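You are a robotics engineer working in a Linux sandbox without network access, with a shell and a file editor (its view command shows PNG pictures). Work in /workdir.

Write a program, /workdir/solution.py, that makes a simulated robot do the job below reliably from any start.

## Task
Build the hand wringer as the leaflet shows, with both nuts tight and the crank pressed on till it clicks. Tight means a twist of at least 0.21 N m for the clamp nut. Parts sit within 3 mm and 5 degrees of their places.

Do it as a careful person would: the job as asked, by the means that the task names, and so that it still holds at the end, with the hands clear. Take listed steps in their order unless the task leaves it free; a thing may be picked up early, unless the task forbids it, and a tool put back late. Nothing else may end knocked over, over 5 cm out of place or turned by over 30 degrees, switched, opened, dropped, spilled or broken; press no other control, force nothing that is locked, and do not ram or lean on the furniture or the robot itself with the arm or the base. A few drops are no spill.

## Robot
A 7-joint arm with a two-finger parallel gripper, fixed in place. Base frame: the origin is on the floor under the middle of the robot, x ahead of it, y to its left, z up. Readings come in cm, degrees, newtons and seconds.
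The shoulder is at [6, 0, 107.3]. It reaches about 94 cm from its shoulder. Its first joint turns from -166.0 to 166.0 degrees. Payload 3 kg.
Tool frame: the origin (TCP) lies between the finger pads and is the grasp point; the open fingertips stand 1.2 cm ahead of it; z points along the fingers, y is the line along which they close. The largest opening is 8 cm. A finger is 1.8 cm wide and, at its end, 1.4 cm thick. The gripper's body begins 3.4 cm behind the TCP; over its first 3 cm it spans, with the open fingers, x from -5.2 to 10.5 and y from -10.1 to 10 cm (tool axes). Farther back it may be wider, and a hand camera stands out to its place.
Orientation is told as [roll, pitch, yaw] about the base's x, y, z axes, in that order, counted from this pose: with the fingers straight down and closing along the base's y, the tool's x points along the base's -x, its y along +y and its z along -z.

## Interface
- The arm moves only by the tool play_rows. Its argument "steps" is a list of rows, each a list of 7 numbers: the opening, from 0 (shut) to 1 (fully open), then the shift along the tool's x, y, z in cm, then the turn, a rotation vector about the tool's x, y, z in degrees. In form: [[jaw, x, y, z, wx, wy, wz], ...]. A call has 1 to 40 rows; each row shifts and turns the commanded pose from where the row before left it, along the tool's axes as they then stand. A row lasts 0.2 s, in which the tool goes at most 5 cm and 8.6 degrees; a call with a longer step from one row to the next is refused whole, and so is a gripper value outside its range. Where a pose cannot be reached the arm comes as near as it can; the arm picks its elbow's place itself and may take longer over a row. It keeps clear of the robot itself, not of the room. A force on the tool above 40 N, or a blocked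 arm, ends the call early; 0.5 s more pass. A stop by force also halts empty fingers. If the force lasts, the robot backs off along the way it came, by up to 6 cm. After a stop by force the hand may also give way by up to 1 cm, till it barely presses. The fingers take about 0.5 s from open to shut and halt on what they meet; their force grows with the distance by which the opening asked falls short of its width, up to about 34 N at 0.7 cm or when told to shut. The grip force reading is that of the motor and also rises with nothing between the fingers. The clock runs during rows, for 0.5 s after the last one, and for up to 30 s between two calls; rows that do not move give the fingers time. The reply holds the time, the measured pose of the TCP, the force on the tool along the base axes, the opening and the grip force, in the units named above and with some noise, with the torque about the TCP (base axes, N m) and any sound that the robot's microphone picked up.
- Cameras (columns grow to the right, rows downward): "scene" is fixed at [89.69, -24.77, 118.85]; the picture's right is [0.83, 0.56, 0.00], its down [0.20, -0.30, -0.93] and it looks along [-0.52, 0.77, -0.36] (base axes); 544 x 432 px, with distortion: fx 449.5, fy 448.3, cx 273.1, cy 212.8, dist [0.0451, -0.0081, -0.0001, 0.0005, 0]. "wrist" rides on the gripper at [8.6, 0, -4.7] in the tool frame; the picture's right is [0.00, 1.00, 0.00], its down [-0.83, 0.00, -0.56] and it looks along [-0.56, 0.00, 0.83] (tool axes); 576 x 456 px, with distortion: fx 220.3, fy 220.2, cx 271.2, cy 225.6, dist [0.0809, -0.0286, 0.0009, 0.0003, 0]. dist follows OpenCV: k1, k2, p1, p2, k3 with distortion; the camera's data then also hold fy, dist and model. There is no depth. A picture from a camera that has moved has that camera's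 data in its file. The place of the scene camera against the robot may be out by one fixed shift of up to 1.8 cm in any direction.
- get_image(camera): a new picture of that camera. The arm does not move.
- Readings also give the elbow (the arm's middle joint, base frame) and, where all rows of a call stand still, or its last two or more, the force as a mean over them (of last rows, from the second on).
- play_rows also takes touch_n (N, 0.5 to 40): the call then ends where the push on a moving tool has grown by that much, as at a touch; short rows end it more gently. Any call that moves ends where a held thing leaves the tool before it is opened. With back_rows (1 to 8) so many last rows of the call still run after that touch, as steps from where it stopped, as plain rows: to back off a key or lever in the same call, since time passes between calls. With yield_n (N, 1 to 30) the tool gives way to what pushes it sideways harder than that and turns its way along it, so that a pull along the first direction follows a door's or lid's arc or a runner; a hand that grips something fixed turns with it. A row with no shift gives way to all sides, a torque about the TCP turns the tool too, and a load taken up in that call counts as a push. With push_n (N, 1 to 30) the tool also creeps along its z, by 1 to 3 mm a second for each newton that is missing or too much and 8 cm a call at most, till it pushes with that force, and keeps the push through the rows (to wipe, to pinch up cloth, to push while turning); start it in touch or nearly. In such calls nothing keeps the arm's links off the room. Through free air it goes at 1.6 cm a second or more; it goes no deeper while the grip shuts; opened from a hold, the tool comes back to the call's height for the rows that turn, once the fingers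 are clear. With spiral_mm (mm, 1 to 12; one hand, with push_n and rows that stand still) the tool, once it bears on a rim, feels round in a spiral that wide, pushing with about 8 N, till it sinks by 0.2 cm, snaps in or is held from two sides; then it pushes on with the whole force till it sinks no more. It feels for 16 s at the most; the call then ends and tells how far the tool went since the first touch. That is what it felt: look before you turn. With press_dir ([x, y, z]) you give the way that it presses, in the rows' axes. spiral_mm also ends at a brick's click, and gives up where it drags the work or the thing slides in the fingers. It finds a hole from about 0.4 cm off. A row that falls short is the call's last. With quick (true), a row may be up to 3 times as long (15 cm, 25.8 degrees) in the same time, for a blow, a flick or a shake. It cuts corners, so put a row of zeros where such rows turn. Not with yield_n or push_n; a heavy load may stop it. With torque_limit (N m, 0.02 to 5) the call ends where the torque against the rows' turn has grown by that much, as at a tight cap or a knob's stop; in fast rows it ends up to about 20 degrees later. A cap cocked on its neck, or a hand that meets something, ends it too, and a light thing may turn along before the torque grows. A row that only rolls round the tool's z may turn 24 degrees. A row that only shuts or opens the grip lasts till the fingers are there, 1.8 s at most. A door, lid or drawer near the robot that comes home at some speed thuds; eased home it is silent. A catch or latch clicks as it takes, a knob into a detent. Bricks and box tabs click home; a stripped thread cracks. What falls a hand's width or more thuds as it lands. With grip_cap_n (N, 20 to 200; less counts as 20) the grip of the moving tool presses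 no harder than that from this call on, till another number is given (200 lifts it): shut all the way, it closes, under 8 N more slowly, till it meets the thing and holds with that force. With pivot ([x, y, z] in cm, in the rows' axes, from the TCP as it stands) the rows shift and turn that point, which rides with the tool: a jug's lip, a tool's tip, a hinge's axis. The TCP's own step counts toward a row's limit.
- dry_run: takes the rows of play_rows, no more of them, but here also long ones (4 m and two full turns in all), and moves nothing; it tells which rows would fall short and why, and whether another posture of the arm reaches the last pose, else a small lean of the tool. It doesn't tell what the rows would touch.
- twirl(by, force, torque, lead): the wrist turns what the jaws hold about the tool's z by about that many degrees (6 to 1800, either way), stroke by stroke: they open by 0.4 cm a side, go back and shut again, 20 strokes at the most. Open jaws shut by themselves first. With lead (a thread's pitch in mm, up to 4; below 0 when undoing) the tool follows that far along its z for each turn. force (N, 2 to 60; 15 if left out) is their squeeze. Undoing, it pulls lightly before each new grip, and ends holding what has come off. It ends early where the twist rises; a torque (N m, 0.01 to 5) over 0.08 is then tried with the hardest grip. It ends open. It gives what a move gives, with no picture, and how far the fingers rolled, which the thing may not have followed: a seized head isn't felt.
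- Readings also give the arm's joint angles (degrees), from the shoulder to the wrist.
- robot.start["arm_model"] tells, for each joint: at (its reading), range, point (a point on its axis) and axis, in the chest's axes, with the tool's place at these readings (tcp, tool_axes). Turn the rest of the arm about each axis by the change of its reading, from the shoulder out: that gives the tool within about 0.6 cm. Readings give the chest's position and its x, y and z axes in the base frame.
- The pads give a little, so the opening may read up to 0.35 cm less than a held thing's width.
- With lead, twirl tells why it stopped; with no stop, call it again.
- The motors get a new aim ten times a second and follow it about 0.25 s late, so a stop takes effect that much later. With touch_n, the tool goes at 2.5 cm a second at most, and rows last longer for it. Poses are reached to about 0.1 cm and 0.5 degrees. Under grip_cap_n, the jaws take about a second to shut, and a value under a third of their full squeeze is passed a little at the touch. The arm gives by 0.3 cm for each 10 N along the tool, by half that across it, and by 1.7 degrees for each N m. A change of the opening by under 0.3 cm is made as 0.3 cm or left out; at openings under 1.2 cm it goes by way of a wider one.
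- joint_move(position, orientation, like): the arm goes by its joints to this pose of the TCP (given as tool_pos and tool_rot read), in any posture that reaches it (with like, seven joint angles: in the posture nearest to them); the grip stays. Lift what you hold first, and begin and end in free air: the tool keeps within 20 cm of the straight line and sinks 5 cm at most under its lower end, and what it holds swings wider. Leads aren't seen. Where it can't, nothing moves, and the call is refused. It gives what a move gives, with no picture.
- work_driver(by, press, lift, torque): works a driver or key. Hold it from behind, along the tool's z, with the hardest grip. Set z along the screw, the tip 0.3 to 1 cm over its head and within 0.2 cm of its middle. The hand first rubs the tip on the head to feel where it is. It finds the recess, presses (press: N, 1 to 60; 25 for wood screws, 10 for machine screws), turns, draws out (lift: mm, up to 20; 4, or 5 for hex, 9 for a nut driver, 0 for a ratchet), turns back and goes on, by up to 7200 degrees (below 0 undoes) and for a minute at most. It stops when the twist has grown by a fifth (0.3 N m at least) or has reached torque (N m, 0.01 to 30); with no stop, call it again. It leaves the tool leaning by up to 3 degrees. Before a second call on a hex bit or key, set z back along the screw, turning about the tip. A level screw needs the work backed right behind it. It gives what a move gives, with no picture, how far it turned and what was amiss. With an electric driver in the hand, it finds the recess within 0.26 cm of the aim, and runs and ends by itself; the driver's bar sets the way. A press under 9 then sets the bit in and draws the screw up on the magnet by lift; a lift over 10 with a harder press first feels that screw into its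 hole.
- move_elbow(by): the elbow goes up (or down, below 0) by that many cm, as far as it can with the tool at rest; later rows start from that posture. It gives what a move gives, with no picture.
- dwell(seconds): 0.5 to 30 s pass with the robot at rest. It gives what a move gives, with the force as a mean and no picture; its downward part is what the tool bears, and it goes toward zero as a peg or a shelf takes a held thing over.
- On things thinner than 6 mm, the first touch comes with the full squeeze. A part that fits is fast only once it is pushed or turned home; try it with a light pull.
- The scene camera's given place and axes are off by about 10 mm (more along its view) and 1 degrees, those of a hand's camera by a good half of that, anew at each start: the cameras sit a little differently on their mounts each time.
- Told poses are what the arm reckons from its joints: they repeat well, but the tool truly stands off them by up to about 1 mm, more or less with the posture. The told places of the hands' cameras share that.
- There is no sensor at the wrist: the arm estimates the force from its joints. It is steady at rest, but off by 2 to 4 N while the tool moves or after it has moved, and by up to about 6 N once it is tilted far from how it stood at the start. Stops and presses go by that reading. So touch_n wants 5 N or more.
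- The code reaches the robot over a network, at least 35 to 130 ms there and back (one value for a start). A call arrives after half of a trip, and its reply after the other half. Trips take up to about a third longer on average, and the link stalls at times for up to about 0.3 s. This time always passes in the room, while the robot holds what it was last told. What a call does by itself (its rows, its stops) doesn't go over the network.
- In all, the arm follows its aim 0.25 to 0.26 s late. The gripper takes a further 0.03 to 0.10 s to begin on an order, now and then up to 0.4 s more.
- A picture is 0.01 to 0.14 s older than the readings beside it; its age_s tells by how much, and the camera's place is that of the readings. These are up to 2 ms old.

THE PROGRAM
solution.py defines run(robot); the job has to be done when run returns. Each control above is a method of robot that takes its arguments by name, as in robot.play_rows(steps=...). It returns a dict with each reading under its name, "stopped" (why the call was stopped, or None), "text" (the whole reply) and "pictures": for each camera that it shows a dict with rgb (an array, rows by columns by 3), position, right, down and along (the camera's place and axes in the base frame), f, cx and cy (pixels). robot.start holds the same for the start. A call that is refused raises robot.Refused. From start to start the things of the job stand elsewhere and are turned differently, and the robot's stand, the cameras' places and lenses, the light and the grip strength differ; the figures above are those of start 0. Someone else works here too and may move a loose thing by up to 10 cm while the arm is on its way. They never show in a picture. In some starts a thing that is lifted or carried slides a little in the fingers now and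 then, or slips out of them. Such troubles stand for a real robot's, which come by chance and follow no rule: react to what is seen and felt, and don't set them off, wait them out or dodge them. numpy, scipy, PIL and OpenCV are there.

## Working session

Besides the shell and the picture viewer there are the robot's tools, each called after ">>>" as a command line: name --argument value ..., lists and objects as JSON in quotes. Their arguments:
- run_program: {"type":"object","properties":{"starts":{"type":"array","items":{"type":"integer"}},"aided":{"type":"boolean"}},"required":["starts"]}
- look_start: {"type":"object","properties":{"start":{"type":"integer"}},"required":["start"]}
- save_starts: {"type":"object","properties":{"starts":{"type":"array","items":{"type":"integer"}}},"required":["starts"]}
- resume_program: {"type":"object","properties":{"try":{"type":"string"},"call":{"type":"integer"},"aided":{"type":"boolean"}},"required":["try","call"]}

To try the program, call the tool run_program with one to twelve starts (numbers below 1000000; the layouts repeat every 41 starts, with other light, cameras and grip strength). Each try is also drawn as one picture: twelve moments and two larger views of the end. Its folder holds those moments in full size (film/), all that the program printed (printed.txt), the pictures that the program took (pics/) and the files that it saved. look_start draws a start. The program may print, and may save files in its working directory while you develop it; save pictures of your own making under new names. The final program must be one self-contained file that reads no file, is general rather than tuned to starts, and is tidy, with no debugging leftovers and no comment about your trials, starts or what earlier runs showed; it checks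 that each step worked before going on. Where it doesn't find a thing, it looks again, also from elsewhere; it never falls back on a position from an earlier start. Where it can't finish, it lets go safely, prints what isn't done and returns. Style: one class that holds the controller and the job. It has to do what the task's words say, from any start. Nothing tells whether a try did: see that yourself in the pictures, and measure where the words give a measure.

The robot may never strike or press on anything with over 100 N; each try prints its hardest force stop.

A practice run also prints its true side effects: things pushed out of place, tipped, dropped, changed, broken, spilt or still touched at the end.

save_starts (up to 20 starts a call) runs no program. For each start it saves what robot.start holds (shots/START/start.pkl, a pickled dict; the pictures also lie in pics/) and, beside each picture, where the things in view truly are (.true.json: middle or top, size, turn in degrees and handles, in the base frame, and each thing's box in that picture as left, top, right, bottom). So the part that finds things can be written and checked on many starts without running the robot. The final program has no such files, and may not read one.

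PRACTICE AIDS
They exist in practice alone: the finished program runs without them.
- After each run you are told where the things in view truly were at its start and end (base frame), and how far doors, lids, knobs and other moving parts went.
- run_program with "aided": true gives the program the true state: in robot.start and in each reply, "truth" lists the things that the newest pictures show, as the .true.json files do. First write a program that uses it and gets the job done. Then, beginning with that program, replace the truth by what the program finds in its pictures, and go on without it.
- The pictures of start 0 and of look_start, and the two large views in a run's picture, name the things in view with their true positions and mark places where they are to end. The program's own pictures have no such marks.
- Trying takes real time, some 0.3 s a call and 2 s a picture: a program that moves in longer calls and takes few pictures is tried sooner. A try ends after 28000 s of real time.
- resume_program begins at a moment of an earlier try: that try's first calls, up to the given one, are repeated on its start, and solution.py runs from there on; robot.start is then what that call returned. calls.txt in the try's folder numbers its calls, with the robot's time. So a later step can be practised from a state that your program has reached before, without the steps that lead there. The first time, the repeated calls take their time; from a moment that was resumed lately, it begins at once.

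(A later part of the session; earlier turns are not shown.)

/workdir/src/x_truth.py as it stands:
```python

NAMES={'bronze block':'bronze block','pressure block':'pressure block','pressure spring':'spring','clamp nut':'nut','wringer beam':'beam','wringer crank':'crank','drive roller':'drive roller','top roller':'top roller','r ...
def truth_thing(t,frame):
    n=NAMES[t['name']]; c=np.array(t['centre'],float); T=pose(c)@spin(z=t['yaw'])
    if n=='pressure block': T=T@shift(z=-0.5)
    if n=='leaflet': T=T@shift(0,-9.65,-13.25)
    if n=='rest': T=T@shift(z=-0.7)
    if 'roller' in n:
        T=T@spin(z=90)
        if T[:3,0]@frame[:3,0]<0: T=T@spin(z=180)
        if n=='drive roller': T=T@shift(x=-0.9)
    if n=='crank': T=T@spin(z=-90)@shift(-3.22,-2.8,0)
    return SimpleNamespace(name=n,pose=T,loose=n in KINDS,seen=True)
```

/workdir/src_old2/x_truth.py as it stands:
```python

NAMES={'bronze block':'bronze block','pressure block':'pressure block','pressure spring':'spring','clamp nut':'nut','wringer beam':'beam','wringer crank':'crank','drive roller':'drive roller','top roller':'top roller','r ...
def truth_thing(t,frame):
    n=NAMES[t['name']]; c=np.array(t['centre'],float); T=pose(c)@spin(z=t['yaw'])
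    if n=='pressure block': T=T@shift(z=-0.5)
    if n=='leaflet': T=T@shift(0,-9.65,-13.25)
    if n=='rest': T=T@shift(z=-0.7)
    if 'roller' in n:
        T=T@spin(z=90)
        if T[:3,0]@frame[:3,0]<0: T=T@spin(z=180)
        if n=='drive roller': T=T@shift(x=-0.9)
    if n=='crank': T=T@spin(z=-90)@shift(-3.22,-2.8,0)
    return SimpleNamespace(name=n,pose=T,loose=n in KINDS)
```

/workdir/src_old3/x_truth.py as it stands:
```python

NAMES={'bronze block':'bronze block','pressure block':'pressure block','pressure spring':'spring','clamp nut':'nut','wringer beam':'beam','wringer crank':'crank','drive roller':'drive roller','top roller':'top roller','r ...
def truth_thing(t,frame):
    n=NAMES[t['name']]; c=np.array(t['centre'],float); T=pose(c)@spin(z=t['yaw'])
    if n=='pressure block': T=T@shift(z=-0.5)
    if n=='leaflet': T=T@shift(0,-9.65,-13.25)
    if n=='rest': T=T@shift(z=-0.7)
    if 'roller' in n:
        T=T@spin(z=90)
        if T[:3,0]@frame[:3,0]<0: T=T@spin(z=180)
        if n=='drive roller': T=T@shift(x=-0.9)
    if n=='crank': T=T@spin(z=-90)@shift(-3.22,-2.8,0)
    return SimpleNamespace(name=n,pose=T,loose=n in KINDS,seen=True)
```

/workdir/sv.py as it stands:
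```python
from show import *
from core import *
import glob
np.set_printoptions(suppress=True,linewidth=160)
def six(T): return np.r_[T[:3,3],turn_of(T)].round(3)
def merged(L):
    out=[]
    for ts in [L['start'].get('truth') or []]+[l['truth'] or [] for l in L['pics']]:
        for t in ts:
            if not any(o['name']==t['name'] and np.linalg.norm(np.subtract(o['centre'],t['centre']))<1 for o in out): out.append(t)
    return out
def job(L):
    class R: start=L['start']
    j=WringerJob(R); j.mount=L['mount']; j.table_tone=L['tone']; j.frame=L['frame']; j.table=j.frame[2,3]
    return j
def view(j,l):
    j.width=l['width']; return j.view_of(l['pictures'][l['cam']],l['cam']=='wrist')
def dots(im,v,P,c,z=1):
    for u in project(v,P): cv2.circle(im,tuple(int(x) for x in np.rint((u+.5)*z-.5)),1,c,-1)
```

```bash
cd /workdir && cat src/p4*.py src/p5*.py
```

```text
    # ------------------------------------------------------------ seeing

    def view_of(self, picture, wrist):
        axes = Rotation.from_matrix(np.c_[picture["right"], picture["down"], picture["along"]])
        told = pose(picture["position"], axes.as_matrix())
        view = SimpleNamespace(
            rgb=picture["rgb"].astype(np.float32), told=told, pose=told, masks={}, hand=[], wrist=wrist,
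            focal=np.array([picture["f"], picture.get("fy", picture["f"])]),
            centre=np.array([picture["cx"], picture["cy"]]),
            dist=np.array(picture.get("dist", np.zeros(5)), float), table=self.table_tone)
        if wrist:
            view.tool, view.width, view.pose = told @ inverse(CAMERA), self.width, told @ self.mount
            view.hand = placed(view.tool, fingers(self.width) + PALM[:1])
        if not wrist or view.table is None:
            view.table = np.float32([0.06, 0.15, np.percentile(tones(view.rgb)[..., 2], 60)])
        return view

    def look(self, camera="wrist"):
        return self.view_of(self.robot.get_image(camera=camera)["pictures"][camera], camera == "wrist")

    def sight(self, target, heading, dip, distance):
        """The tool's pose from which the hand camera looks at the target."""
        camera = spin(z=heading) @ spin(y=dip) @ pose((-distance, 0, 0), [[0, 0, 1], [1, 0, 0], [0, 1, 0]])
        return pose(target) @ camera @ inverse(CAMERA)

    def look_from_above(self, target, heading, dip, distance):
        """A picture from high up, as nearly from there as the arm reaches."""
        out = bearing(target - self.shoulder)
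        for share in np.linspace(0, 1, 8):
            way = heading + share * wrap(out - heading)
            T = self.sight(target, way, dip - 30 * share, distance + 16 * share)
            T[2, 3] = max(T[2, 3], self.table + 30)
            joints = self.posture(T)
            self.map_room()
            if joints is not None and self.arm_gap(joints, self.width) > 2 and self.way_up(joints, T, self.width):
                self.travel(T, joints)
                return self.look()
        return None

    def fit(self, solids, anchor, views, sigma, reaches, others=()):
        """The motion that lays the solids' outline on the pictures' edges, and the share that then fits.

        `sigma` tells how far the solids may be off along and about the anchor's axes."""
        def motion(six):
            return anchor @ nudge(six) @ inverse(anchor)

        def misfit(six):
            return np.concatenate([((project(view, apply(motion(six), points)) - edges) * normals).sum(1)
                                   for view, points, edges, normals, _ in seen])

        x = np.zeros(6)
        near = min(np.linalg.norm(view.pose[:3, 3] - anchor[:3, 3]) for view in views)
        slack = 0.7 + 0.06 * views[0].focal[0] / near
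        for reach in reaches:
            matches = [match_outline(view, placed(motion(x), solids), others, reach) for view in views]
            seen = [(view, apply(inverse(motion(x)), m[0]), *m[1:]) for view, m in zip(views, matches)]
            x = solve(misfit, x, sigma, max(0.4 * slack, reach / 6))
        return motion(x), (np.abs(misfit(x)) < slack).sum() / (sum(m[-1] for m in matches) + 8)

    def spot_frame(self, view):
        """The frame's rough pose from the green in one picture, and how well that fits."""
        green = likeness(view, "green")
        marks = [(k * CHEEK, y, z) for k in SIDES for y in (-2.1, 2.1) for z in np.arange(3, 17, 1.5)]
        marks += [(x, y, 1) for x in np.arange(-12, 13, 2.0) for y in (-4.8, 4.8)]
        marks = np.array(marks)
        count, labels, stats, _ = cv2.connectedComponentsWithStats((green > 0.5).astype(np.uint8))
        best, best_score = None, 0
        for label in 1 + np.argsort(-stats[1:, cv2.CC_STAT_AREA])[:4]:
            if stats[label, cv2.CC_STAT_AREA] < 150:
                break
            pixels = np.argwhere(labels == label)[::5, ::-1]
            guess = np.r_[np.median(on_level(view, pixels, self.table + 4), 0)[:2], 0]
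            if not 20 < np.linalg.norm(guess[:2] - self.shoulder[:2]) < 110:
                continue
            for blur, span, gap, fan, angle in ((4, 16, 2, 90, 10), (2, 3, 0.75, 10, 2.5)):
                soft = cv2.GaussianBlur(green, (0, 0), blur)
                ticks = np.arange(-span, span + 0.1, gap)
                spots = np.array([(guess[0] + x, guess[1] + y, self.table) for x in ticks for y in ticks])
                yaws = guess[2] + np.arange(-fan, fan, angle)
                scores = np.array([np.sqrt(sample(soft, project(view, spots[:, None] + apply(spin(z=yaw), marks))))
                                   .mean(1) for yaw in yaws])
                i, j = np.unravel_index(scores.argmax(), scores.shape)
                guess = np.r_[spots[j, :2], yaws[i]]
            if scores.max() > best_score:
                away = bearing(guess[:2] - self.shoulder[:2])
                yaw = away + wrap(2 * (guess[2] + 90 - away)) / 2 - 90
                best, best_score = shift(guess[0], guess[1], self.table) @ spin(z=yaw), scores.max()
        return best, best_score

    def find_frame(self):
        """Finds the frame with the hand camera; the scene camera tells where to look first."""
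        self.line(self.raised(self.aim, self.table + 36, 0), 3)
        guess, score = self.spot_frame(self.view_of(self.robot.start["pictures"]["scene"], False))
        targets = [guess[:3, 3]] if score > 0.6 else []
        targets += [apply(shift(*self.shoulder[:2], self.table) @ spin(z=a), (60, 0, 0))
                    for a in (0, 40, 80, 120, -40, -80, -120)]
        for target in targets:
            for _ in range(2):
                view = self.look_from_above(target, bearing(target - self.shoulder), 68, 44)
                guess, score = self.spot_frame(view) if view else (None, 0)
                if score < 0.5:
                    break
                motion, quality = self.fit(placed(guess, SHAPES["frame"]), guess, [view],
                                           (3, 3, 1, 1, 1, 8), (10, 6, 4, 2))
                guess = motion @ guess
                if quality > 0.5:
                    self.frame = guess
                    ring = [(x, y, 0) for x in np.arange(-30, 31, 1.5) for y in np.arange(-18, 16, 1.5)]
                    pixels = project(view, apply(guess, ring))
                    seen = sample(tones(view.rgb), pixels[in_picture(view, pixels)])
                    self.table_tone = view.table = np.median(seen[seen[:, 2] > np.median(seen[:, 2]) - 0.15], 0)
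                    view.masks.clear()
                    return view
                target = guess[:3, 3]
        raise RuntimeError("the frame was not found")

    def calibrate(self, views):
        """Finds the frame's pose and how the hand camera really sits, from views all round."""
        start, x = self.frame, np.zeros(12)
        start = shift(*start[:2, 3], self.table) @ spin(z=bearing(start[:3, 0]))
        for reach in (12, 8, 5, 3, 2, 2):
            seen = []
            for view in views:
                view.pose = view.told @ nudge(x[6:])
                now = start @ nudge(x[:6])
                points, *rest = match_outline(view, placed(now, SHAPES["frame"]), (), reach)
                seen.append((view, apply(inverse(now), points), *rest))

            def misfit(z):
                frame, mount = start @ nudge(z[:6]), nudge(z[6:])
                return np.concatenate([
                    ((project(view, apply(frame, points), view.told @ mount) - edges) * normals).sum(1)
                    for view, points, edges, normals, _ in seen])

            x = solve(misfit, x, (3, 3, 0.02, 0.01, 0.01, 5, 0.6, 0.6, 0.6, 1, 1, 1), max(0.35, reach / 6))
        self.frame, self.mount = start @ nudge(x[:6]), nudge(x[6:])
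        self.table = self.frame[2, 3]
        for view in views:
            view.pose = view.told @ self.mount
        return (np.abs(misfit(x)) < 1).sum() / sum(s[-1] for s in seen)

    def views_round(self, plan):
        """Pictures from places that are given in the frame's axes, as far as the arm gets to them."""
        for spot, heading, dip, distance in plan:
            view = self.look_from_above(apply(self.frame, spot), bearing(self.frame[:3, 1]) + heading, dip, distance)
            if view:
                yield view

    def solids_besides(self, part=None):
        return [s for t in self.things if t.seen and t is not part for s in shape_of(t)]

    def spot_leaflet(self, views):
        """The pose of the leaflet, which stands behind the frame."""
        rim = [(x, 0, 0, -1) for x in range(-20, 21, 4)] + [(21 * k, y, k, 0) for k in SIDES for y in range(2, 20, 3)]
        rim = np.array(rim, float)
        marks = [apply(spin(x=54), np.c_[rim[:, :2] + step * rim[:, 2:], 0 * rim[:, 0]]) for step in (-1.5, 1.5)]
        poses = np.array([self.frame @ shift(x, y) @ spin(z=yaw) for x in range(-24, 25, 2)
                          for y in np.arange(7, 36, 1.5) for yaw in range(-32, 33, 4)])
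        inner, outer = (apply_all(poses, points) for points in marks)
        scores = 0
        for view in views:
            soft = cv2.GaussianBlur(likeness(view, "paper") * ~covered(view, view.hand), (0, 0), 2)
            table = (1 - soft) * ~covered(view, view.hand)
            scores += (sample(soft, project(view, inner)) * sample(table, project(view, outer))).sum(1)
        best = poses[scores.argmax()]
        return self.fit(placed(best, SHAPES["leaflet"]), best, views, (3, 3, 0.01, 0.01, 0.01, 5),
                        (12, 8, 4), self.solids_besides())[0] @ best

    def settle(self, name, T, views, others, loose=1.0):
        """The pose of a part that lies about at T, and how well it fits the pictures."""
        anchor = pose(apply(T, SHAPES[name][0].pose[:3, 3]))
        motion, quality = self.fit(placed(T, SHAPES[name]), anchor, views,
                                   (loose, loose, 0.02, 0.05, 0.05, 15 * loose), (8, 5, 3, 3), others)
        T = motion @ T
        if name == "beam":
            ways = [T, T @ spin(z=180)]
            T = min(ways, key=lambda way: self.brightness(views, apply(way, BEAM_HOLES)) + 0.7 * (way is not T))
        return T, quality

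    @staticmethod
    def brightness(views, points):
        """How much brighter than the table the points look, summed over the pictures that show them."""
        shown = [(view, pixel) for view in views for pixel in project(view, points) if in_picture(view, pixel)]
        return sum(min(0, sample(likeness(view, "bright"), pixel)) for view, pixel in shown)

    def spot(self, name, views, known, others):
        """The poses at which the pictures show a part of that name, the surest first."""
        solids, main = SHAPES[name], SHAPES[name][0]
        length = 2 * max(main.half.max(), 1.2)
        ways = [shift(*-apply(way, main.pose[:3, 3])[:2], self.table) @ way for way in RESTING[name]]
        ways = [np.array([spin(z=yaw) @ way for yaw in range(0, 360, 15)]) for way in ways]
        seeds = []
        for view in views:
            for border in patches(view, main.paint, known):
                rim = on_level(view, border, ways[0][0, 2, 3])
                middle, sides, yaw = cv2.minAreaRect(rim[:, :2].astype(np.float32))
                if 0.5 * length < max(sides) < 1.3 * length + 3 and np.linalg.norm(middle - self.frame[:2, 3]) < 58:
                    seed = shift(*middle) @ spin(z=yaw)
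                    shares = sorted(filled(other, solids, seed @ np.vstack(ways)).max() for other in views)
                    seeds.append((np.mean(shares[-3:]), seed))
        ticks = np.linspace(-1, 1, 5) * max(0.3, length / 16)
        found, tried = [], []
        for share, seed in sorted(seeds, key=lambda item: -item[0]):
            if share > 0.3 and len(tried) < 6 and all(apart(seed, other)[0] > 0.6 * length for other in tried):
                tried.append(seed)
                fits = []
                for way in ways:
                    poses = np.array([seed @ shift(x, y) @ way for x in ticks for y in ticks])
                    scores = sum(filled(view, solids, poses.reshape(-1, 4, 4)) for view in views).reshape(25, -1)
                    best = scores.max(0).argmax()
                    for k in (best, (best + (12 if length > 9 else 6)) % 24):
                        T, quality = self.settle(name, poses[scores[:, k].argmax(), k], views, others)
                        fits.append((T, quality - 0.08 * (way is not ways[0])))
                found.append(max(fits, key=lambda fit: fit[1]))
        found.sort(key=lambda fit: -fit[1])
        return [fit for i, fit in enumerate(found) if all(apart(fit[0], T)[0] > 0.6 * length for T, _ in found[:i])]

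    def find_parts(self, views, names=RESTING, anywhere=False):
        """Finds in the pictures those parts whose places are not known."""
        for name in names:
            missing = [t for t in self.things if t.name == name and not t.seen]
            if missing:
                others = self.solids_besides()
                known = [s for s in others if not anywhere or s.paint not in ("green", "rest", "tray")]
                for part, (T, quality) in zip(missing, self.spot(name, views, known, others)):
                    if quality > KINDS[name].sure:
                        part.pose, part.seen = T, True

    def search(self):
        """Looks for lost parts: over their last places, then all round."""
        lost = [apply(inverse(self.frame), (*t.pose[:2, 3], self.table)) for t in self.things if not t.seen]
        plan = [(spot, heading, 72, 30) for spot in lost[:2] for heading in (-35, 45)] + SURVEY + WIDER_SURVEY
        views = []
        for view in self.views_round(plan if lost else []):
            views.append(view)
            if len(views) > 1:
                self.find_parts(views[-4:], anywhere=len(views) > 3)
            if all(t.seen for t in self.things):
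                break

    def take_stock(self):
        """Finds the frame, the leaflet and every part."""
        views = [self.find_frame(), *self.views_round(SURVEY)]
        if self.calibrate(views) < 0.6:
            raise RuntimeError("the frame could not be measured")
        self.things = [thing("frame", self.frame)]
        self.things.append(thing("leaflet", self.spot_leaflet(views)))
        self.things += [thing(name, self.frame, seen=False) for name, _ in STEPS]
        self.find_parts(views, ("top roller", "drive roller"))
        a, b = (t for t in self.things if t.name.endswith("roller"))
        if a.seen and b.seen and apart(a.pose, b.pose)[0] < 7:
            self.things.append(thing("rest", pose((*(a.pose + b.pose)[:2, 3] / 2, self.table), a.pose[:3, :3])))
        self.find_parts(views)
        self.search()
        self.map_room()
        points = self.cloud.data[1:]
        self.ground = cv2.convexHull(points[points[:, 2] < self.table + 2.5, :2].astype(np.float32))

    def notice_changes(self, view):
        """Counts as lost each loose part that the picture no longer shows in its place; tells whether any is."""
        gone = False
        for part in self.things:
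            if part.loose and part.seen and part is not self.held and apart(part.pose, view.pose)[0] < 35:
                alike = painted(view, shape_of(part), self.solids_besides(part))
                if len(alike) > 100 and alike.mean() < 0.25 * KINDS[part.name].alike:
                    part.seen, gone = False, True
        return gone

    # ------------------------------------------------------------ choosing grips

    def grips(self, part):
        """Ways to take the part where it lies, the plainest first."""
        kind, found = KINDS[part.name], []
        stances = [part.pose @ twin for twin in kind.twins]
        upmost = max(stance[2, 2] for stance in stances)
        for stance, pinch, sign in product(stances, kind.pinches, SIDES):
            closing = sign * stance[:3, pinch.axis]
            if abs(closing[2]) > 0.2 or stance[2, 2] < upmost - 0.6 or (sign < 0 and pinch.axis == 0 and len(stances) > 9):
                continue
            across = unit(np.cross(closing, (0, 0, -1)))
            upright = pose(apply(stance, pinch.point), np.c_[across, closing, np.cross(across, closing)])
            for tilt in range(-49, 50, 7):
                tool = upright @ spin(y=tilt) @ shift(z=-pinch.back)
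                tips = min(map(lowest, placed(tool, fingers(pinch.width + 2))))
                tool = shift(z=max(0, self.table + 0.22 - tips)) @ tool
                cost = abs(tilt) / 7 + abs(pinch.point[0]) / 3 + abs(self.polar(tool)[5] - 45) / 200
                found.append(SimpleNamespace(tool=tool, in_hand=inverse(tool) @ stance, width=pinch.width, cost=cost))
        return sorted(found, key=lambda grip: grip.cost)

    def reach(self, T, jaw, lead_in, load=()):
        """A posture `lead_in` off T that has a way up with the load and from which the tool goes straight to T.

        Gives its joint angles and a cost for a swung elbow and tight room, or None."""
        if self.gap(placed(T, PALM + fingers(jaw))) < 0:
            return None
        before = shift(*lead_in) @ T
        for elbow in (0, 30, -30, 60, -60, 85, -85):
            joints = self.posture(T, elbow)
            if joints is not None and self.arm_gap(joints, jaw) >= 0:
                joints = self.trace(joints, straight(T, before), jaw)
                if joints is not None and self.way_up(joints, before, jaw, load):
                    return joints, abs(elbow) / 20 + 2 * max(0, 1 - self.gap(placed(T, PALM)))
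        return None

    def plan_pick(self, part, plan):
        """The best grip for which `plan` finds a way to set the part down, or None."""
        best, reached = None, {}
        for grip in self.grips(part):
            if best and grip.cost > best.total - best.put.cost - 0.5:
                break
            key = grip.tool.round(2).tobytes()
            if key not in reached:
                self.map_room()
                load = placed(grip.in_hand, SHAPES[part.name])
                ways = ((jaw, self.reach(grip.tool, jaw, HOVER, load)) for jaw in grip.width + np.array([2, 1.3, 0.7]))
                reached[key] = next(((jaw, *way) for jaw, way in ways if way), None)
            if reached[key]:
                self.map_room(without=part)
                grip.jaw, grip.joints, cost = reached[key]
                grip.plan, grip.put = plan, plan(grip.in_hand, grip.width)
                if grip.put:
                    grip.total = grip.cost + cost + grip.put.cost + (grip.width + 2 - grip.jaw) / 2
                    best = grip if not best or grip.total < best.total else best
        return best

    def release_pose(self, name, seat, in_hand, width):
        """The tool's pose at which it lets the part go: at the seat, or as deep in the slot as it gets."""
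        tool = seat @ inverse(in_hand)
        if tool[2, 2] > -np.cos(np.radians(KINDS[name].lean)):
            return None
        top = 0 if name == "crank" else KINDS[name].entered - 0.3
        best = None
        for rise in np.linspace(top, 0, 1 + int(top / 0.1)):
            if self.gap(placed(shift(z=rise) @ tool, PALM + fingers(width + 0.8))) < 0:
                break
            best = shift(z=rise) @ tool
        return best

    def plan_seating(self, name, seat, in_hand, width):
        """How to bring the part, held like this, to its seat; None if that can't be done."""
        turns = {"nut": [spin(z=a) for a in range(0, 360, 30)],
                 "crank": [spin(x=a) for a in (0, 180)]}.get(name, SAME)
        seats = sorted((seat @ way for way in turns), key=lambda T: abs(self.polar(T @ inverse(in_hand))[5] - 20))
        for seat in seats:
            release = self.release_pose(name, seat, in_hand, width)
            if release is not None:
                bottom = min(map(lowest, placed(release @ in_hand, SHAPES[name])))
                lead_in = 4 * seat[:3, 0] if name == "crank" else (0, 0, self.table + STUD_TOP + 0.7 - bottom)
                reached = self.reach(release, width + 0.8, lead_in, placed(in_hand, SHAPES[name]))
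                if reached:
                    cost = reached[1] + lean(release) / 10 + abs(self.polar(release)[5] - 20) / 100
                    cost += 3 * (name == "beam" and in_hand[0, 3] > -4)
                    return SimpleNamespace(goal=seat, release=release, before=shift(*lead_in) @ release,
                                           joints=reached[0], cost=cost, in_hand=in_hand)
        return None

    def open_spots(self, part):
        """Places on the table with room all round, within the ground that the kit covered."""
        self.map_room(without=part)
        size = np.linalg.norm(SKINS[part.name][:, :2], axis=1).max()
        ticks = np.arange(-44, 45, 2.0)
        spots = apply(self.frame, [(x, y, 0) for x in ticks for y in ticks])[:, :2]
        inside = np.array([cv2.pointPolygonTest(self.ground, tuple(spot), True) for spot in spots])
        spots = spots[inside > min(size, 4) - 2]
        points = self.cloud.data
        high, low = (cKDTree(points[points[:, 2] > self.table + z, :2]).query(spots)[0] for z in (5, -1))
        way = spots - self.shoulder[:2]
        radius, ahead = np.linalg.norm(way, axis=1), np.linalg.norm(self.frame[:2, 3] - self.shoulder[:2])
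        cost = (np.maximum(0, 14 - high) + 2 * np.maximum(0, size + 5 - low) + np.maximum(0, radius - ahead)
                + np.maximum(0, np.abs(radius - 53) - 11) + 0.03 * np.linalg.norm(spots - part.pose[:2, 3], axis=1))
        chosen = []
        for i in np.argsort(cost):
            if low[i] > min(size, 4) + 1.5 and all(np.linalg.norm(spots[i] - spot) > 5 for spot in chosen):
                chosen.append(spots[i])
        return chosen[:5]

    def plan_setting_down(self, name, spots, stance, in_hand, width):
        """How to set the part down in that stance on one of the spots; None if that can't be done."""
        rear = bearing(self.frame[:3, 1])
        if (stance @ inverse(in_hand))[2, 2] > -np.cos(np.radians(52)):
            return None
        for rank, spot in enumerate(spots):
            for yaw in (0, 180, 30, -30, 210, 150, 60, -60, 90, -90):
                goal = shift(*spot) @ spin(z=rear - 90 + yaw) @ stance
                goal[2, 3] += self.table - min(map(lowest, placed(goal, SHAPES[name])))
                release = goal @ inverse(in_hand)
                free = self.gap(placed(shift(z=1) @ goal, SHAPES[name])) > 0.9
                reached = free and self.reach(shift(z=0.1) @ release, width + 1, HOVER, placed(in_hand, SHAPES[name]))
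                if reached and reached[1] < 2:
                    return SimpleNamespace(goal=goal, release=release, before=shift(*HOVER) @ release,
                                           joints=reached[0], cost=reached[1] + rank + lean(release) / 20,
                                           in_hand=in_hand)
        return None

    def plan_move(self, part):
        """A grip with which the part gets to an open spot, as upright as it can be made in one go."""
        spots = self.open_spots(part)
        for stance in STANCES[:3]:
            grip = self.plan_pick(part, partial(self.plan_setting_down, part.name, spots, stance))
            if grip:
                return grip
        return None

    def plan_fitting(self, part, side):
        """A grip with which the part gets to its seat in one go, or None."""
        return self.plan_pick(part, partial(self.plan_seating, part.name, self.seat_of(part.name, side)))

    def seat_of(self, name, side):
        x, y, z = KINDS[name].seat
        return self.frame @ shift(side * x, y, z)
```

```bash
cd /workdir && cat src/p6*.py; cat kin.py; cat /tmp/k1.txt | cut -c1-220
```

```text
    # ------------------------------------------------------------ handling a part

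    def lower(self, goal):
        """Goes down to the goal, minding for anything in the way."""
        for force in (6, 8):
            if not self.feel(goal, 0.5, force) or apart(self.tool, goal)[0] < 0.35:
                return
        raise RuntimeError("something is in the way")

    def back_off(self):
        if self.way_back is not None:
            self.line(self.way_back)
            self.way_back = None

    def let_go(self, opening):
        self.held.pose, self.held = self.tool @ self.in_hand, None
        self.set_jaw(opening)
        self.back_off()

    def take(self, part, grip):
        """Looks at the part from close by, grips it and lifts it."""
        self.jaw, views = grip.jaw, []
        if np.abs(SKINS[part.name]).max() > 9:
            across = min((bearing(k * part.pose[:3, 1]) for k in SIDES),
                         key=lambda way: abs(wrap(way - bearing(part.pose[:3, 3] - self.shoulder) - 20)))
            views = [view for view in [self.look_from_above(part.pose[:3, 3], across, 75, 24)] if view]
        self.travel(shift(*HOVER) @ grip.tool, grip.joints, grip.tool)
        view, others = self.look(), self.solids_besides(part)
        gone = self.notice_changes(view)
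        T, quality = self.settle(part.name, part.pose, [view], others, 0.3)
        part.seen &= quality > 0.7 * KINDS[part.name].sure
        if gone or not part.seen:
            raise RuntimeError("a part is not where it lay")
        if views:
            T = self.settle(part.name, T, views + [view], others, 0.3)[0]
        tool, part.pose = T @ inverse(part.pose) @ grip.tool, T
        distance, angle = apart(tool, grip.tool)
        if distance > 0.45 or angle > 6:
            raise RuntimeError("the part lies otherwise than planned for")
        self.way_back = shift(*HOVER) @ tool
        self.line(shift(z=4) @ tool, 1.0)
        self.lower(tool)
        self.set_jaw(0)
        if abs(self.width + 0.08 - grip.width) > 0.3:
            self.set_jaw(grip.jaw)
            raise RuntimeError("the grip missed")
        self.held, self.in_hand = part, grip.in_hand
        self.back_off()
        self.check_hold()

    def check_hold(self):
        """Sees how the part sits between the fingers now."""
        if self.width < 0.25:
            raise RuntimeError("the part slipped out")
        view = self.look()
        T = view.tool @ self.in_hand
        motion, quality = self.fit(placed(T, SHAPES[self.held.name]), view.tool, [view], (0.3, 0.06, 0.3, 1, 4, 0.5),
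                                   (14, 9, 5, 3), self.solids_besides(self.held))
        distance, angle = apart(motion @ T, T)
        if quality > 0.45 and max(distance, angle / 20) > KINDS[self.held.name].slid:
            self.in_hand = inverse(view.tool) @ motion @ T

    def carry(self, plan, width):
        """Brings the held part to where `plan` wants it, planning anew if it slides."""
        for _ in range(3):
            self.map_room()
            put = plan(self.in_hand, width)
            if not put:
                break
            self.travel(put.before, put.joints, put.release)
            self.check_hold()
            regrip = put.in_hand @ inverse(self.in_hand)
            distance, angle = apart(regrip, np.eye(4))
            if distance < 0.35 and angle < 4:
                put.before, put.release = put.before @ regrip, put.release @ regrip
                return put
        raise RuntimeError("the part sits badly in the fingers")

    def set_down(self, plan, width):
        """Puts the held part on the table."""
        put = self.carry(plan, width)
        self.way_back = put.before
        self.line(shift(z=1.5) @ put.release, 1.0)
        self.feel(shift(z=0.03) @ put.release, 0.2, 6)
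        part = self.held
        self.let_go(width + 1)
        part.pose = put.goal

    def insert(self, put, way):
        """Slides the held part toward its seat. Where it meets a rim, it tries next to where it got deepest."""
        kind = KINDS[self.held.name]
        across = np.array([np.cross(self.frame[:3, 1], way), self.frame[:3, 1]])
        deeper = 0.25 if kind.entered < 0.5 else 0
        untried, tried = list(SEARCH), []

        def short():
            return (put.goal - self.tool @ self.in_hand)[:3, 3] @ way

        def doubt(offset):
            best = min((left for _, left in tried), default=0)
            return np.linalg.norm(offset) + sum(min(0.3, np.linalg.norm(offset - other)) * max(-1, 1 - 16 * (left - best))
                                                for other, left in tried)

        self.line(put.before, 0.5)
        while untried:
            offset = untried.pop(np.argmin([doubt(offset) for offset in untried]))
            goal = shift(*(offset @ across + deeper * way)) @ put.release
            self.line(shift(*(way * ((self.aim - goal)[:3, 3] @ way))) @ goal, 0.3)
            for force in (6, 10, 15):
                if not self.feel(goal, 0.15, force) or short() < kind.entered:
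                    return
                if short() > kind.mouth - 0.35:
                    break
            tried.append((offset, short()))
            self.line(shift(*(-0.4 * way)) @ self.aim, 0.3)
        raise RuntimeError("the part does not go in")

    def seat(self, plan, width, side):
        """Brings the held part to its place and makes it fast there."""
        part, put = self.held, self.carry(plan, width)
        self.way_back, self.clicked = put.before, False
        way = unit((put.release - put.before)[:3, 3])
        self.insert(put, way)
        if part.name == "nut":
            self.tighten(put.goal)
        elif part.name == "crank":
            self.press_home(put.release, way)
        self.let_go(width + 0.8)
        part.pose, part.loose = put.goal, False
        self.confirm(part, side)

    def tighten(self, seat):
        """Spins the nut down till the twist stops it twice in a row."""
        stops = 0
        for by, torque in [(360, TIGHT), (1080, TIGHT), (1080, TIGHT), (360, TIGHT), (360, TIGHT), *[(120, 0.26)] * 3]:
            self.sync(self.robot.twirl(by=120 if stops else by, force=15, torque=torque, lead=PITCH))
            self.jaw = self.width
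            stops = stops + 1 if "rose to the torque" in self.reply["text"] else 0
            upright = spin(z=bearing(self.tool[:3, 1]) - 90) @ pose(axes=DOWN)
            self.way_back = shift(*seat[:3, 3] + (0, 0, 5)) @ upright
            if stops == 2:
                return
            self.line(shift(*seat[:3, 3] + (0, 0, 0.85)) @ upright, 0.3)
        self.held.seen, self.held = False, None
        raise RuntimeError("the nut does not get tight")

    def press_home(self, release, way):
        """Pushes the crank on, harder each time, till it clicks."""
        for force in (8, 14, 20, 26, 32):
            if self.clicked:
                break
            self.feel(shift(*(2 * way)) @ release, 0.1, force)
        self.line(blend(self.tool, release, 0.5), 0.2)
        if not self.clicked:
            raise RuntimeError("the crank does not click")

    def confirm(self, part, side):
        """Checks, from one side after another if need be, that the part sits in its place."""
        spot = apply(inverse(self.frame), part.pose[:3, 3])
        plan = [(spot, heading, 62, 24) for heading in (55 * side, -55 * side, 0)]
        for view in chain([self.look()], self.views_round(plan)):
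            alike = painted(view, shape_of(part), self.solids_besides(part))
            if len(alike) > 60 and alike.mean() > KINDS[part.name].alike:
                return
        part.loose, part.seen = True, False
        raise RuntimeError("the part is not in its place")

    def recover(self):
        """Gets the hand free and empty after something went wrong."""
        if self.held and self.width < 0.25:
            self.held.pose, self.held.seen, self.held = self.tool, False, None
        self.back_off()
        if self.held:
            part, width = self.held, self.width + 0.08
            self.check_hold()
            twin = max(KINDS[part.name].twins, key=lambda way: (self.tool @ self.in_hand @ way)[2, 2])
            self.in_hand = self.in_hand @ twin
            spots = self.open_spots(part)
            self.set_down(lambda *hold: next(filter(None, (self.plan_setting_down(part.name, spots, way, *hold)
                                                           for way in STANCES)), None), width)

    # ------------------------------------------------------------ the job

    def persist(self, what, action, tries=10):
        """Repeats the action till it tells that it is through, clearing up after each failure."""
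        failed = False
        for _ in range(tries):
            try:
                if failed:
                    self.recover()
                failed = False
                self.search()
                if action():
                    return
            except (RuntimeError, self.robot.Refused) as trouble:
                print(f"{what}: {trouble}")
                failed = True
        raise RuntimeError(f"gave up on the {what}")

    def move_aside(self, part):
        """Carries the part to an open spot; tells whether there was a way to."""
        grip = self.plan_move(part)
        if grip:
            self.take(part, grip)
            self.set_down(grip.plan, grip.width)
            self.awkward = [t for t in self.awkward if t is not part]
        return bool(grip)

    def look_ahead(self):
        """Notes the parts that the growing wringer would put out of the hand's reach."""
        real, self.things = self.things, [copy(t) for t in self.things]
        for name, side in STEPS:
            part, original = next((t, r) for t, r in zip(self.things, real) if t.name == name and t.loose)
            if part.seen and not (self.plan_fitting(part, side) or self.plan_move(part)):
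                self.awkward.append(original)
            part.pose, part.loose, part.seen = self.seat_of(name, side), False, True
        self.things = real

    def try_step(self, name, side):
        """Fits one part, or else moves something that has to be moved first; tells whether it is fitted."""
        if any(self.move_aside(part) for part in self.awkward if part.loose and part.seen):
            return False
        loose = [t for t in self.things if t.loose and t.seen]
        parts = [t for t in loose if t.name == name]
        for part in parts:
            grip = self.plan_fitting(part, side)
            if grip:
                self.take(part, grip)
                self.seat(grip.plan, grip.width, side)
                return True
        near = [t for t in loose if t.name != name and any(apart(t.pose, p.pose)[0] < 16 for p in parts)]
        if not any(self.move_aside(part) for part in parts + near):
            raise RuntimeError("no way to take it" if parts else "not found")
        return False

    def hang_crank(self):
        """Nudges the crank's handle round till it hangs down, as in the leaflet."""
        crank = next(t for t in self.things if t.name == "crank")
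        side = np.sign(crank.pose[:3, 1] @ self.frame[:3, 1])
        angles = np.radians(np.arange(0, 91, 5))
        tips = [(5.6, DRIVE_Z + 5)] + [(5.6 * np.cos(a) + 2.44 * np.sin(a), DRIVE_Z - 5.6 * np.sin(a) + 2.4 * np.cos(a))
                                       for a in angles] + [(3.6, 3), (4.5, 9)]
        self.jaw = 0
        for tilt in (25, 32, 18):
            path = [self.frame @ shift(17.6, side * y, z) @ spin(y=tilt) @ spin(z=180) @ pose(axes=DOWN) for y, z in tips]
            self.map_room(without=crank)
            reached = self.reach(path[0], 0, (0, 0, 1))
            if reached and self.trace(reached[0], path, 0) is not None:
                self.travel(path[0], reached[0])
                self.way_back = path[0]
                stopped = self.play(self.paced(path, 0.4), touch_n=12)
                if stopped:
                    raise RuntimeError(stopped)
                self.way_back = None
                crank.pose = self.seat_of("crank", 1) @ spin(x=-90)
                break
        return True

    def stand_back(self):
        self.back_off()
        self.map_room()
        way = self.way_up(self.joints, self.aim, self.width, self.load(), 0.2)
        if way:
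            self.go(way[0])

    def build(self):
        todo = list(STEPS)
        try:
            self.take_stock()
            self.look_ahead()
            while todo:
                self.persist(todo[0][0], partial(self.try_step, *todo[0]))
                todo.pop(0)
            self.persist("crank's last turn", self.hang_crank, 2)
            print("The wringer is built.")
        except (RuntimeError, self.robot.Refused) as trouble:
            print(f"Stopped: {trouble}. Not fitted: {', '.join(name for name, _ in todo) or 'nothing'}.")
        for step in (self.recover, self.stand_back):
            with suppress(RuntimeError, self.robot.Refused):
                step()
"""offline kinematic rehearsal: true layout, no pictures, no contact"""
import os; os.environ['OMP_NUM_THREADS']=os.environ['OPENBLAS_NUM_THREADS']='1'
from sv import *
import time,traceback
cv2.setNumThreads(1)
exec(open('src/x_truth.py').read())
D=pickle.load(open('layouts.pkl','rb'))
class Bot:
    class Refused(Exception): pass
    def __init__(s,S): s.start=S
    def reply(s,T,q,**k):
        return {'tool_pos':T[:3,3],'tool_rot':Rotation.from_matrix(T[:3,:3]@DOWN).as_euler('xyz',degrees=True),'width':s.job.width,'joint angles':q,'stopped':None,'text':'rose to the torque',**k}
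    def joint_move(s,position,orientation,like):
        T=pose(position,Rotation.from_euler('xyz',orientation,degrees=True).as_matrix()@DOWN); s.job.jm+=1
        q=s.job.follow(like,T,0)
        if q is None: raise s.Refused('joint_move')
        g=min(s.job.arm_gap(x,s.job.width,s.job.load()) for x in np.linspace(s.job.joints,q,12))
        if g<2.9: s.job.note('!jmgap%.1f'%g)
        return s.reply(T,q)
    def twirl(s,by,**k):
        T=s.job.tool; q=s.job.joints
        for a in np.linspace(0,np.random.uniform(-60,60),6):
            q2=s.job.follow(q,T@spin(z=a))
            if q2 is not None: q,T2=q2,T@spin(z=a)
        return s.reply(T2,q)
class Kin(WringerJob):
    def __init__(s,n,verbose=False):
        S,F,m=D[n]; b=Bot(S); b.job=s; super().__init__(b); s.n=n; s.F=F; s.m=m; s.jm=0; s.ev=[]; s.v=verbose; s.gripw=None; s.rows=0
    def note(s,x):
        s.ev.append(x)
        if s.v: print(x,flush=True)
    def xy(s,T): return '(%.0f,%.0f)r%.0f'%(*apply(inverse(s.frame),T[:3,3])[:2],s.polar(T)[1])
    def play(s,poses,**k):
        for T in poses:
            q=s.follow(s.joints,T,0); s.rows+=1
            if q is None:
                s.note('!SHORT@'+traceback.extract_stack()[-3].name); return 'the arm fell short'
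            s.joints,s.tool,s.aim=q,T,T
        s.width=s.jaw if s.jaw>0 or s.gripw is None else s.gripw-.08
        s.clicked=True
    def look(s,camera='wrist'): return True
    def settle(s,name,T,*a): return T,1
    def notice_changes(s,v): return False
    def check_hold(s): pass
    def search(s): pass
    def confirm(s,part,side):
        spot=apply(inverse(s.frame),part.pose[:3,3])
        if part.name in('bronze block',): next(s.views_round([(spot,h,62,24) for h in (55*side,-55*side,0)]))
    def take(s,part,grip):
        s.gripw=grip.width
        s.note('%s%s%s'%(part.name[:3],'' if lean(grip.tool)<20 and abs(grip.joints[2])<20 else '[l%.0f e%.0f]'%(lean(grip.tool),grip.joints[2]),'' if grip.plan.func.__name__=='plan_seating' else '>'+s.xy(part.pose)))
        super().take(part,grip)
    def hang_crank(s):
        c=next(t for t in s.things if t.name=='crank'); T=c.pose; super().hang_crank()
        if c.pose is T: s.note('!nohang')
        return True
    def take_stock(s):
        s.line(s.raised(s.aim,s.table+36,0),3); s.frame=F=s.F
        s.look_from_above(F[:3,3],bearing(F[:3,3]-s.shoulder),68,44)
        k=len(list(s.views_round(SURVEY)))
        if k<5: s.note('!views%d'%k)
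        s.things=[thing('frame',F)]+[truth_thing(t,F) for t in s.m]; have=[t.name for t in s.things]
        if 'rest' not in have:
            a,b=(t for t in s.things if t.name.endswith('roller'))
            s.things.append(thing('rest',pose((*(a.pose+b.pose)[:2,3]/2,74),a.pose[:3,:3])))
        if 'leaflet' not in have:
            ys=[(apply(inverse(F)@t.pose,SKINS[t.name])) for t in s.things if t.loose]; P=np.vstack(ys); P=P[abs(P[:,0])<22]
            s.things.append(thing('leaflet',F@shift(0,max(17.5,P[:,1].max()+2.5))))
        s.map_room(); P=s.cloud.data[1:]; s.ground=cv2.convexHull(P[P[:,2]<76.5,:2].astype(np.float32))
    def persist(s,what,action,tries=10):
        def act():
            try: return action()
            except (RuntimeError,s.robot.Refused) as e:
                st=[f.name for f in traceback.extract_tb(e.__traceback__)]
                s.note('!%s@%s'%(str(e).replace(' ','_'),st[-2] if st[-1] in('travel','line','go') else st[-1]))
                if 'no way to take' in str(e):
                    s.note(' '.join(s.xy(t.pose) for t in s.things if t.name==what and t.loose))
                    pickle.dump({k:v for k,v in s.__dict__.items() if k!='robot'},open('/tmp/stuck%d.pkl'%s.n,'wb'))
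                    raise KeyboardInterrupt
                if s.ev.count(s.ev[-1])>2: raise KeyboardInterrupt
                raise
        super().persist(what,act,6)
def one(n,verbose=False):
    import io,contextlib
    np.random.seed(n); t=time.process_time(); j=Kin(n,verbose); f=io.StringIO()
    try:
        with contextlib.redirect_stdout(sys.stdout if verbose else f): j.build()
    except KeyboardInterrupt: pass
    except Exception: j.note(traceback.format_exc())
    ok='is built' in f.getvalue()
    return '%2d %s %3.0fs jm%d %s'%(n,'ok  ' if ok else 'FAIL',time.process_time()-t,j.jm,' '.join(e for e in j.ev if len(e)>3))
if __name__=='__main__':
    from multiprocessing import Pool
    ns=[int(a) for a in sys.argv[1:]] or range(41)
    with Pool(2) as p:
        for r in p.imap(one,ns): print(r,flush=True)
 0 FAIL  29s jm3 cra[l0 e-32]>(-24,-1)r73 !no_way_to_take_it@try_step (-16,10)r79
 1 ok    25s jm5 spr[l28 e-1]>(14,1)r67 nut[l0 e33] cra[l28 e-63]>(-22,-4)r69
 2 FAIL  66s jm1 pre[l21 e0]>(6,11)r68 !no_way_to_take_it@try_step (-9,11)r72
 3 ok    45s jm3 nut[l21 e0]>(3,12)r66 nut[l28 e-0]>(9,10)r64 cra>(-27,7)r71
 4 FAIL 108s jm3 bro[l49 e29] spr[l7 e33] nut[l21 e-1]>(22,11)r80 !no_way_to_take_it@try_step (-5,13)r84
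 5 ok    10s jm5 pre[l21 e-1] cra[l0 e-64]
 6 ok    38s jm7 dri>(-2,-13)r39 bro[l21 e2]>(6,-26)r25 spr[l0 e-66] nut[l0 e37] cra[l0 e-35]
 7 ok    30s jm7 nut[l0 e34] nut[l28 e0]>(-4,11)r69 cra[l0 e-33]
 8 ok    37s jm5 nut[l28 e-0]>(6,10)r66
 9 ok    16s jm7 bro[l0 e34] bro[l7 e-62]>(-19,12)r80 pre[l14 e-32]
10 FAIL   7s jm1 !no_way_to_take_it@try_step (-6,10)r73
11 FAIL  32s jm6 pre[l28 e7] pre[l49 e-1] spr[l21 e-0] nut[l0 e34] nut[l28 e-0]>(7,9)r69 !no_way_to_take_it@try_step (-29,4)r86
12 ok    14s jm6 cra[l0 e-33]>(-20,5)r66
13 ok    31s jm9 dri>(5,-14)r35 top[l0 e92]>(5,-21)r28 !jmgap1.7 !jmgap0.7 bro>(10,-8)r41 spr[l0 e67] cra[l0 e-35]
14 FAIL  27s jm4 bro[l35 e4] spr[l0 e32] nut[l28 e31]>(26,20)r86 !no_way_to_take_it@try_step (-22,7)r84
15 ok    14s jm4 cra[l7 e-62]>(-23,6)r76 pre[l28 e1]
16 ok    27s jm4 pre[l0 e34]>(-1,9)r66 cra[l28 e2]>(-25,0)r69
17 FAIL  18s jm3 cra[l7 e-62]>(-23,-0)r75 !no_way_to_take_it@try_step (-5,9)r77
18 FAIL  71s jm5 nut[l7 e32]>(1,10)r79 bro[l7 e62] !no_way_to_take_it@try_step (12,9)r79
19 ok    14s jm6 bro[l21 e1] pre[l42 e0] spr[l0 e35] cra[l0 e-33]
20 ok    14s jm4 bro[l7 e32] bro>(-7,-24)r41 pre[l0 e64] pre[l0 e-34]>(5,8)r62 cra>(-19,7)r72
21 ok    20s jm9 pre[l7 e-65] pre[l14 e-34] spr[l7 e33] cra>(-27,2)r70
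22 ok    17s jm3 pre[l21 e-0]>(19,6)r68 spr[l35 e-0] cra[l0 e-35]>(-25,-0)r58
23 ok    16s jm6 bro[l28 e-0] pre[l35 e-0]>(5,8)r64 spr[l7 e-33] nut[l0 e66] cra[l0 e-34]
24 ok    34s jm8 pre[l7 e63]>(-7,10)r75 dri[l0 e-67] spr[l0 e34] cra[l28 e-32]>(-26,2)r77 !jmgap-1.0
25 ok    26s jm6 pre>(-2,12)r72 nut[l0 e34] nut[l7 e36]>(18,1)r60
26 ok    32s jm9 pre[l7 e-34]>(-18,-0)r63 pre>(7,12)r73 spr[l7 e64] nut[l14 e35]>(23,5)r70 cra[l0 e-32]>(-22,8)r73
27 ok     6s jm2 bro[l28 e-2]>(28,22)r81
28 ok    27s jm6 pre[l21 e0]>(-7,9)r69 pre[l21 e-0] nut[l14 e-32]>(18,10)r71 cra[l21 e-33]>(-20,-8)r57
29 ok    24s jm1 pre[l28 e-7] spr[l21 e0] nut[l21 e-0]>(15,10)r74 cra[l21 e0]>(-22,2)r73
30 ok    29s jm9 bro[l0 e-64] pre[l28 e-3] spr[l28 e0] nut[l21 e0]>(17,10)r71 cra>(-26,2)r60
31 FAIL  22s jm0 !no_way_to_take_it@try_step (-12,12)r80
32 ok    44s jm6 nut>(3,9)r70 bro[l0 e34] bro>(-4,11)r72 pre[l0 e34] nut>(36,13)r80 cra[l14 e-33]>(-23,-6)r62
33 ok    31s jm6 pre[l0 e-33]>(7,11)r70 nut[l0 e65] nut[l21 e0]>(13,11)r70 cra[l0 e-62]
34 ok    14s jm6 pre>(20,-1)r54 nut[l0 e66] cra>(-27,0)r65
35 ok    27s jm5 pre>(2,12)r69 spr[l35 e2] nut[l0 e65] cra[l0 e-63]>(-21,6)r72
36 ok    26s jm7 bro>(3,12)r69 pre[l0 e65] spr[l42 e-3] spr[l21 e0] nut>(26,21)r78
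37 ok    37s jm12 pre[l21 e-0] pre[l0 e36] spr[l7 e36] nut[l0 e33] nut[l21 e0]>(16,10)r65 cra[l0 e-33]
38 ok    28s jm3 nut[l21 e-0]>(-13,11)r73 cra[l0 e-33]>(-24,0)r66
39 FAIL  56s jm4 nut[l0 e-32]>(3,11)r74 nut[l0 e-63]>(9,10)r76 spr>(30,4)r81 !no_way_to_take_it@try_step (24,6)r78
40 FAIL  30s jm2 nut[l0 e32]>(27,5)r75 !no_way_to_take_it@try_step (18,9)r76
```

```bash
cd /workdir && ./mk.sh x_lib.py x_truth.py e_job.py && cat sv.py src/x_truth.py src/x_lib.py src/dev.py src/e_job.py mk.sh; ls /tmp/stuck*
```

```text
from show import *
from core import *
import glob
np.set_printoptions(suppress=True,linewidth=160)
def six(T): return np.r_[T[:3,3],turn_of(T)].round(3)
def merged(L):
    out=[]
    for ts in [L['start'].get('truth') or []]+[l['truth'] or [] for l in L['pics']]:
        for t in ts:
            if not any(o['name']==t['name'] and np.linalg.norm(np.subtract(o['centre'],t['centre']))<1 for o in out): out.append(t)
    return out
def job(L):
    class R: start=L['start']
    j=WringerJob(R); j.mount=L['mount']; j.table_tone=L['tone']; j.frame=L['frame']; j.table=j.frame[2,3]
    return j
def view(j,l):
    j.width=l['width']; return j.view_of(l['pictures'][l['cam']],l['cam']=='wrist')
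def dots(im,v,P,c,z=1):
    for u in project(v,P): cv2.circle(im,tuple(int(x) for x in np.rint((u+.5)*z-.5)),1,c,-1)

NAMES={'bronze block':'bronze block','pressure block':'pressure block','pressure spring':'spring','clamp nut':'nut','wringer beam':'beam','wringer crank':'crank','drive roller':'drive roller','top roller':'top roller','roller rest':'rest','wringer leaflet':'leaflet'}
def truth_thing(t,frame):
    n=NAMES[t['name']]; c=np.array(t['centre'],float); T=pose(c)@spin(z=t['yaw'])
    if n=='pressure block': T=T@shift(z=-0.5)
    if n=='leaflet': T=T@shift(0,-9.65,-13.25)
    if n=='rest': T=T@shift(z=-0.7)
    if 'roller' in n:
        T=T@spin(z=90)
        if T[:3,0]@frame[:3,0]<0: T=T@spin(z=180)
        if n=='drive roller': T=T@shift(x=-0.9)
    if n=='crank': T=T@spin(z=-90)@shift(-3.22,-2.8,0)
    return SimpleNamespace(name=n,pose=T,loose=n in KINDS,seen=True)

def vert(p,yaw):
    return pose(p,turn((0,0,yaw))@DOWN)
def hop(j,goal,h=74+30,speed=1.5):
    up=j.aim.copy(); up[2,3]=max(h,up[2,3])
    j.line(up,3)
    g=goal.copy(); g[2,3]=max(h,g[2,3])
    j.play(j.paced(j.swing(j.aim,g),3))
    return j.line(goal,speed)
def save(r,j,robot,**k):
    pickle.dump(dict(pics=r.pics,start={k:v for k,v in robot.start.items()},frame=j.frame,mount=j.mount,tone=j.table_tone,**k),open('log.pkl','wb'))

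import pickle, time
class Logged:
    def __init__(s, robot):
        s._r=robot; s.start=robot.start; s.Refused=robot.Refused; s.pics=[]; s.n=0; s.last=robot.start; s.verbose=False; s.tag=''
    def __getattr__(s,name):
        f=getattr(s._r,name)
        def call(**kw):
            r=f(**kw); s.n+=1
            if name=='get_image':
                s.pics.append(dict(n=s.n,cam=kw['camera'],pictures={k:dict(v) for k,v in r['pictures'].items()},width=s.last['width'],truth=r.get('truth'),name=s.tag))
            elif 'tool_pos' in r:
                s.last=r
                extra=[l for l in r['text'].split('\n') if not l.startswith(('hardest press','stops so far')) and l.split(':')[0] not in ('clock','tool_pos','tool_rot','ft_force','wrist_torque','width','grip_force','joint angles','elbow','mean force','chest position','chest axes',"joints allow a turn about the tool's z of")]
                extra=[l for l in extra if 'as much as was asked' not in l]
                if s.verbose or extra:
                    print('  #%d %s'%(s.n,name),{k:(len(v) if k=='steps' else v) for k,v in kw.items()},'t',r['clock'],'p',r['tool_pos'],r['tool_rot'],'F',r['ft_force'],'M',r['wrist_torque'],'w',r['width'],r['grip_force'],'q',[round(q) for q in r['joint angles']],*extra,r.get('heard',''))
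            return r
        return call
def six(T): return np.r_[T[:3,3],turn_of(T)].round(3)
np.set_printoptions(suppress=True,linewidth=160)

import os, json, traceback, sys
class Dev(WringerJob):
    """logs estimates beside the truth; never feeds the truth to the job"""
    def say(s,*a): print('[%d %.0f]'%(s.robot.n,s.reply['clock']),*a)
    def true(s,name,p):
        ts=[t for t in (s.robot.pics[-1]['truth'] or []) if NAMES.get(t['name'])==name]
        return min(ts,key=lambda t:np.linalg.norm(np.array(t['centre'])-p),default=None)
    def err(s,name,T,axes=None):
        t=s.true(name,T[:3,3])
        if not t: return '-'
        c=T@shift(*{'pressure block':(0,0,.5),'drive roller':(.9,0,0),'crank':(3.35,2.8,0)}.get(name,(0,0,0)))
        A=s.frame if axes is None else axes
        return '%s tilt%s'%(((np.array(t['centre'])-c[:3,3])@A[:3,:3]).round(2),t['tilt'])
    def look(s,camera='wrist'):
        s.robot.tag=[f.name for f in traceback.extract_stack()[-5:-1]]
        v=super().look(camera)
        s.robot.pics[-1].update(things=[copy(t) for t in s.things],held=s.held and s.held.name,in_hand=s.in_hand)
        return v
    def fit(s,solids,anchor,views,sigma,reaches,others=()):
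        m,q=super().fit(solids,anchor,views,sigma,reaches,others)
        st=[f.name for f in traceback.extract_stack()[-4:-1]]
        if st[-1] in ('check_hold','seat','confirm') or st[-2:]==['take','settle']:
            s.say('  fit',st[-1],len(views),six(inverse(anchor)@m@anchor).round(2),'q%.2f'%q)
        return m,q
    def take(s,part,grip):
        s.say('take',part.name,apply(inverse(s.frame),part.pose[:3,3]).round(1),'lean %.0f w %.1f jaw %.1f q3 %.0f'%(lean(grip.tool),grip.width,grip.jaw,grip.joints[2]),grip.plan.func.__name__,'cpu %.0f'%time.process_time())
        super().take(part,grip)
    def check_hold(s):
        super().check_hold(); s.say('  hold w',s.width,'truth-est (tool)',s.err(s.held.name,s.tool@s.in_hand,s.tool))
    def feel(s,goal,speed=0.3,force=6):
        t=super().feel(goal,speed,force)
        if t: s.say('  touch',force,'at',apply(inverse(s.frame),(s.tool@s.in_hand if s.held else s.tool)[:3,3]).round(2),'F',(np.array(s.reply['ft_force'])@s.frame[:3,:3]).round(1))
        return t
    def confirm(s,part,side):
        global painted
        keep=painted
        def painted(*a):
            r=keep(*a); s.say('  painted',len(r),'%.2f'%(r.mean() if len(r) else -1)); return r
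        try: super().confirm(part,side)
        finally: painted=keep; s.say('  seated truth-seat',s.err(part.name,part.pose))
    def take_stock(s):
        super().take_stock(); s.say('frame',six(s.frame),'mount',six(s.mount),'unseen',[t.name for t in s.things if not t.seen])
    def look_ahead(s):
        super().look_ahead(); s.say('awkward',[t.name for t in s.awkward],'cpu %.0f'%time.process_time())
    def persist(s,what,action,tries=10):
        s.states[s.robot.n+s.base]=pickle.dumps({k:getattr(s,k) for k in ('things','frame','mount','table','table_tone','ground','jaw','awkward')})
        s.say('STEP',what,'call',s.robot.n+s.base)
        super().persist(what,action,tries)
def run(robot):
    global STEPS
    r=Logged(robot); j=Dev(r); j.states={}; j.base=0
    if robot.start['clock']>1:
        name,call=open('/workdir/resume.txt').read().split(); j.base=int(call)
        j.__dict__.update(pickle.loads(pickle.load(open('/workdir/runs/%s/log.pkl'%name,'rb'))['states'][int(call)]))
        STEPS=STEPS[sum(t.name in KINDS and not t.loose for t in j.things):]
        j.take_stock=j.look_ahead=lambda:None
    out=sys.stdout; sys.stdout=f=open('log.txt','w',buffering=1)
    try: j.build()
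    except Exception: traceback.print_exc(file=f)
    finally:
        sys.stdout=out; f.close()
        for p in r.pics:
            for q in p['pictures'].values(): q['png']=cv2.imencode('.png',q.pop('rgb'))[1]
        save(r,j,robot,states=j.states)
        L=[l[:110] for l in open('log.txt').read().split('\n') if l and not l.startswith(('[','  #'))]
        print('\n'.join(L[-5:]))
#!/bin/bash
cd /workdir/src; cat p*.py dev.py "$@" > ../solution.py; cat p*.py > ../core.py; python3 -m py_compile ../solution.py
/tmp/stuck0.pkl
/tmp/stuck10.pkl
/tmp/stuck11.pkl
/tmp/stuck14.pkl
/tmp/stuck17.pkl
/tmp/stuck18.pkl
/tmp/stuck2.pkl
/tmp/stuck31.pkl
/tmp/stuck39.pkl
/tmp/stuck4.pkl
/tmp/stuck40.pkl
```

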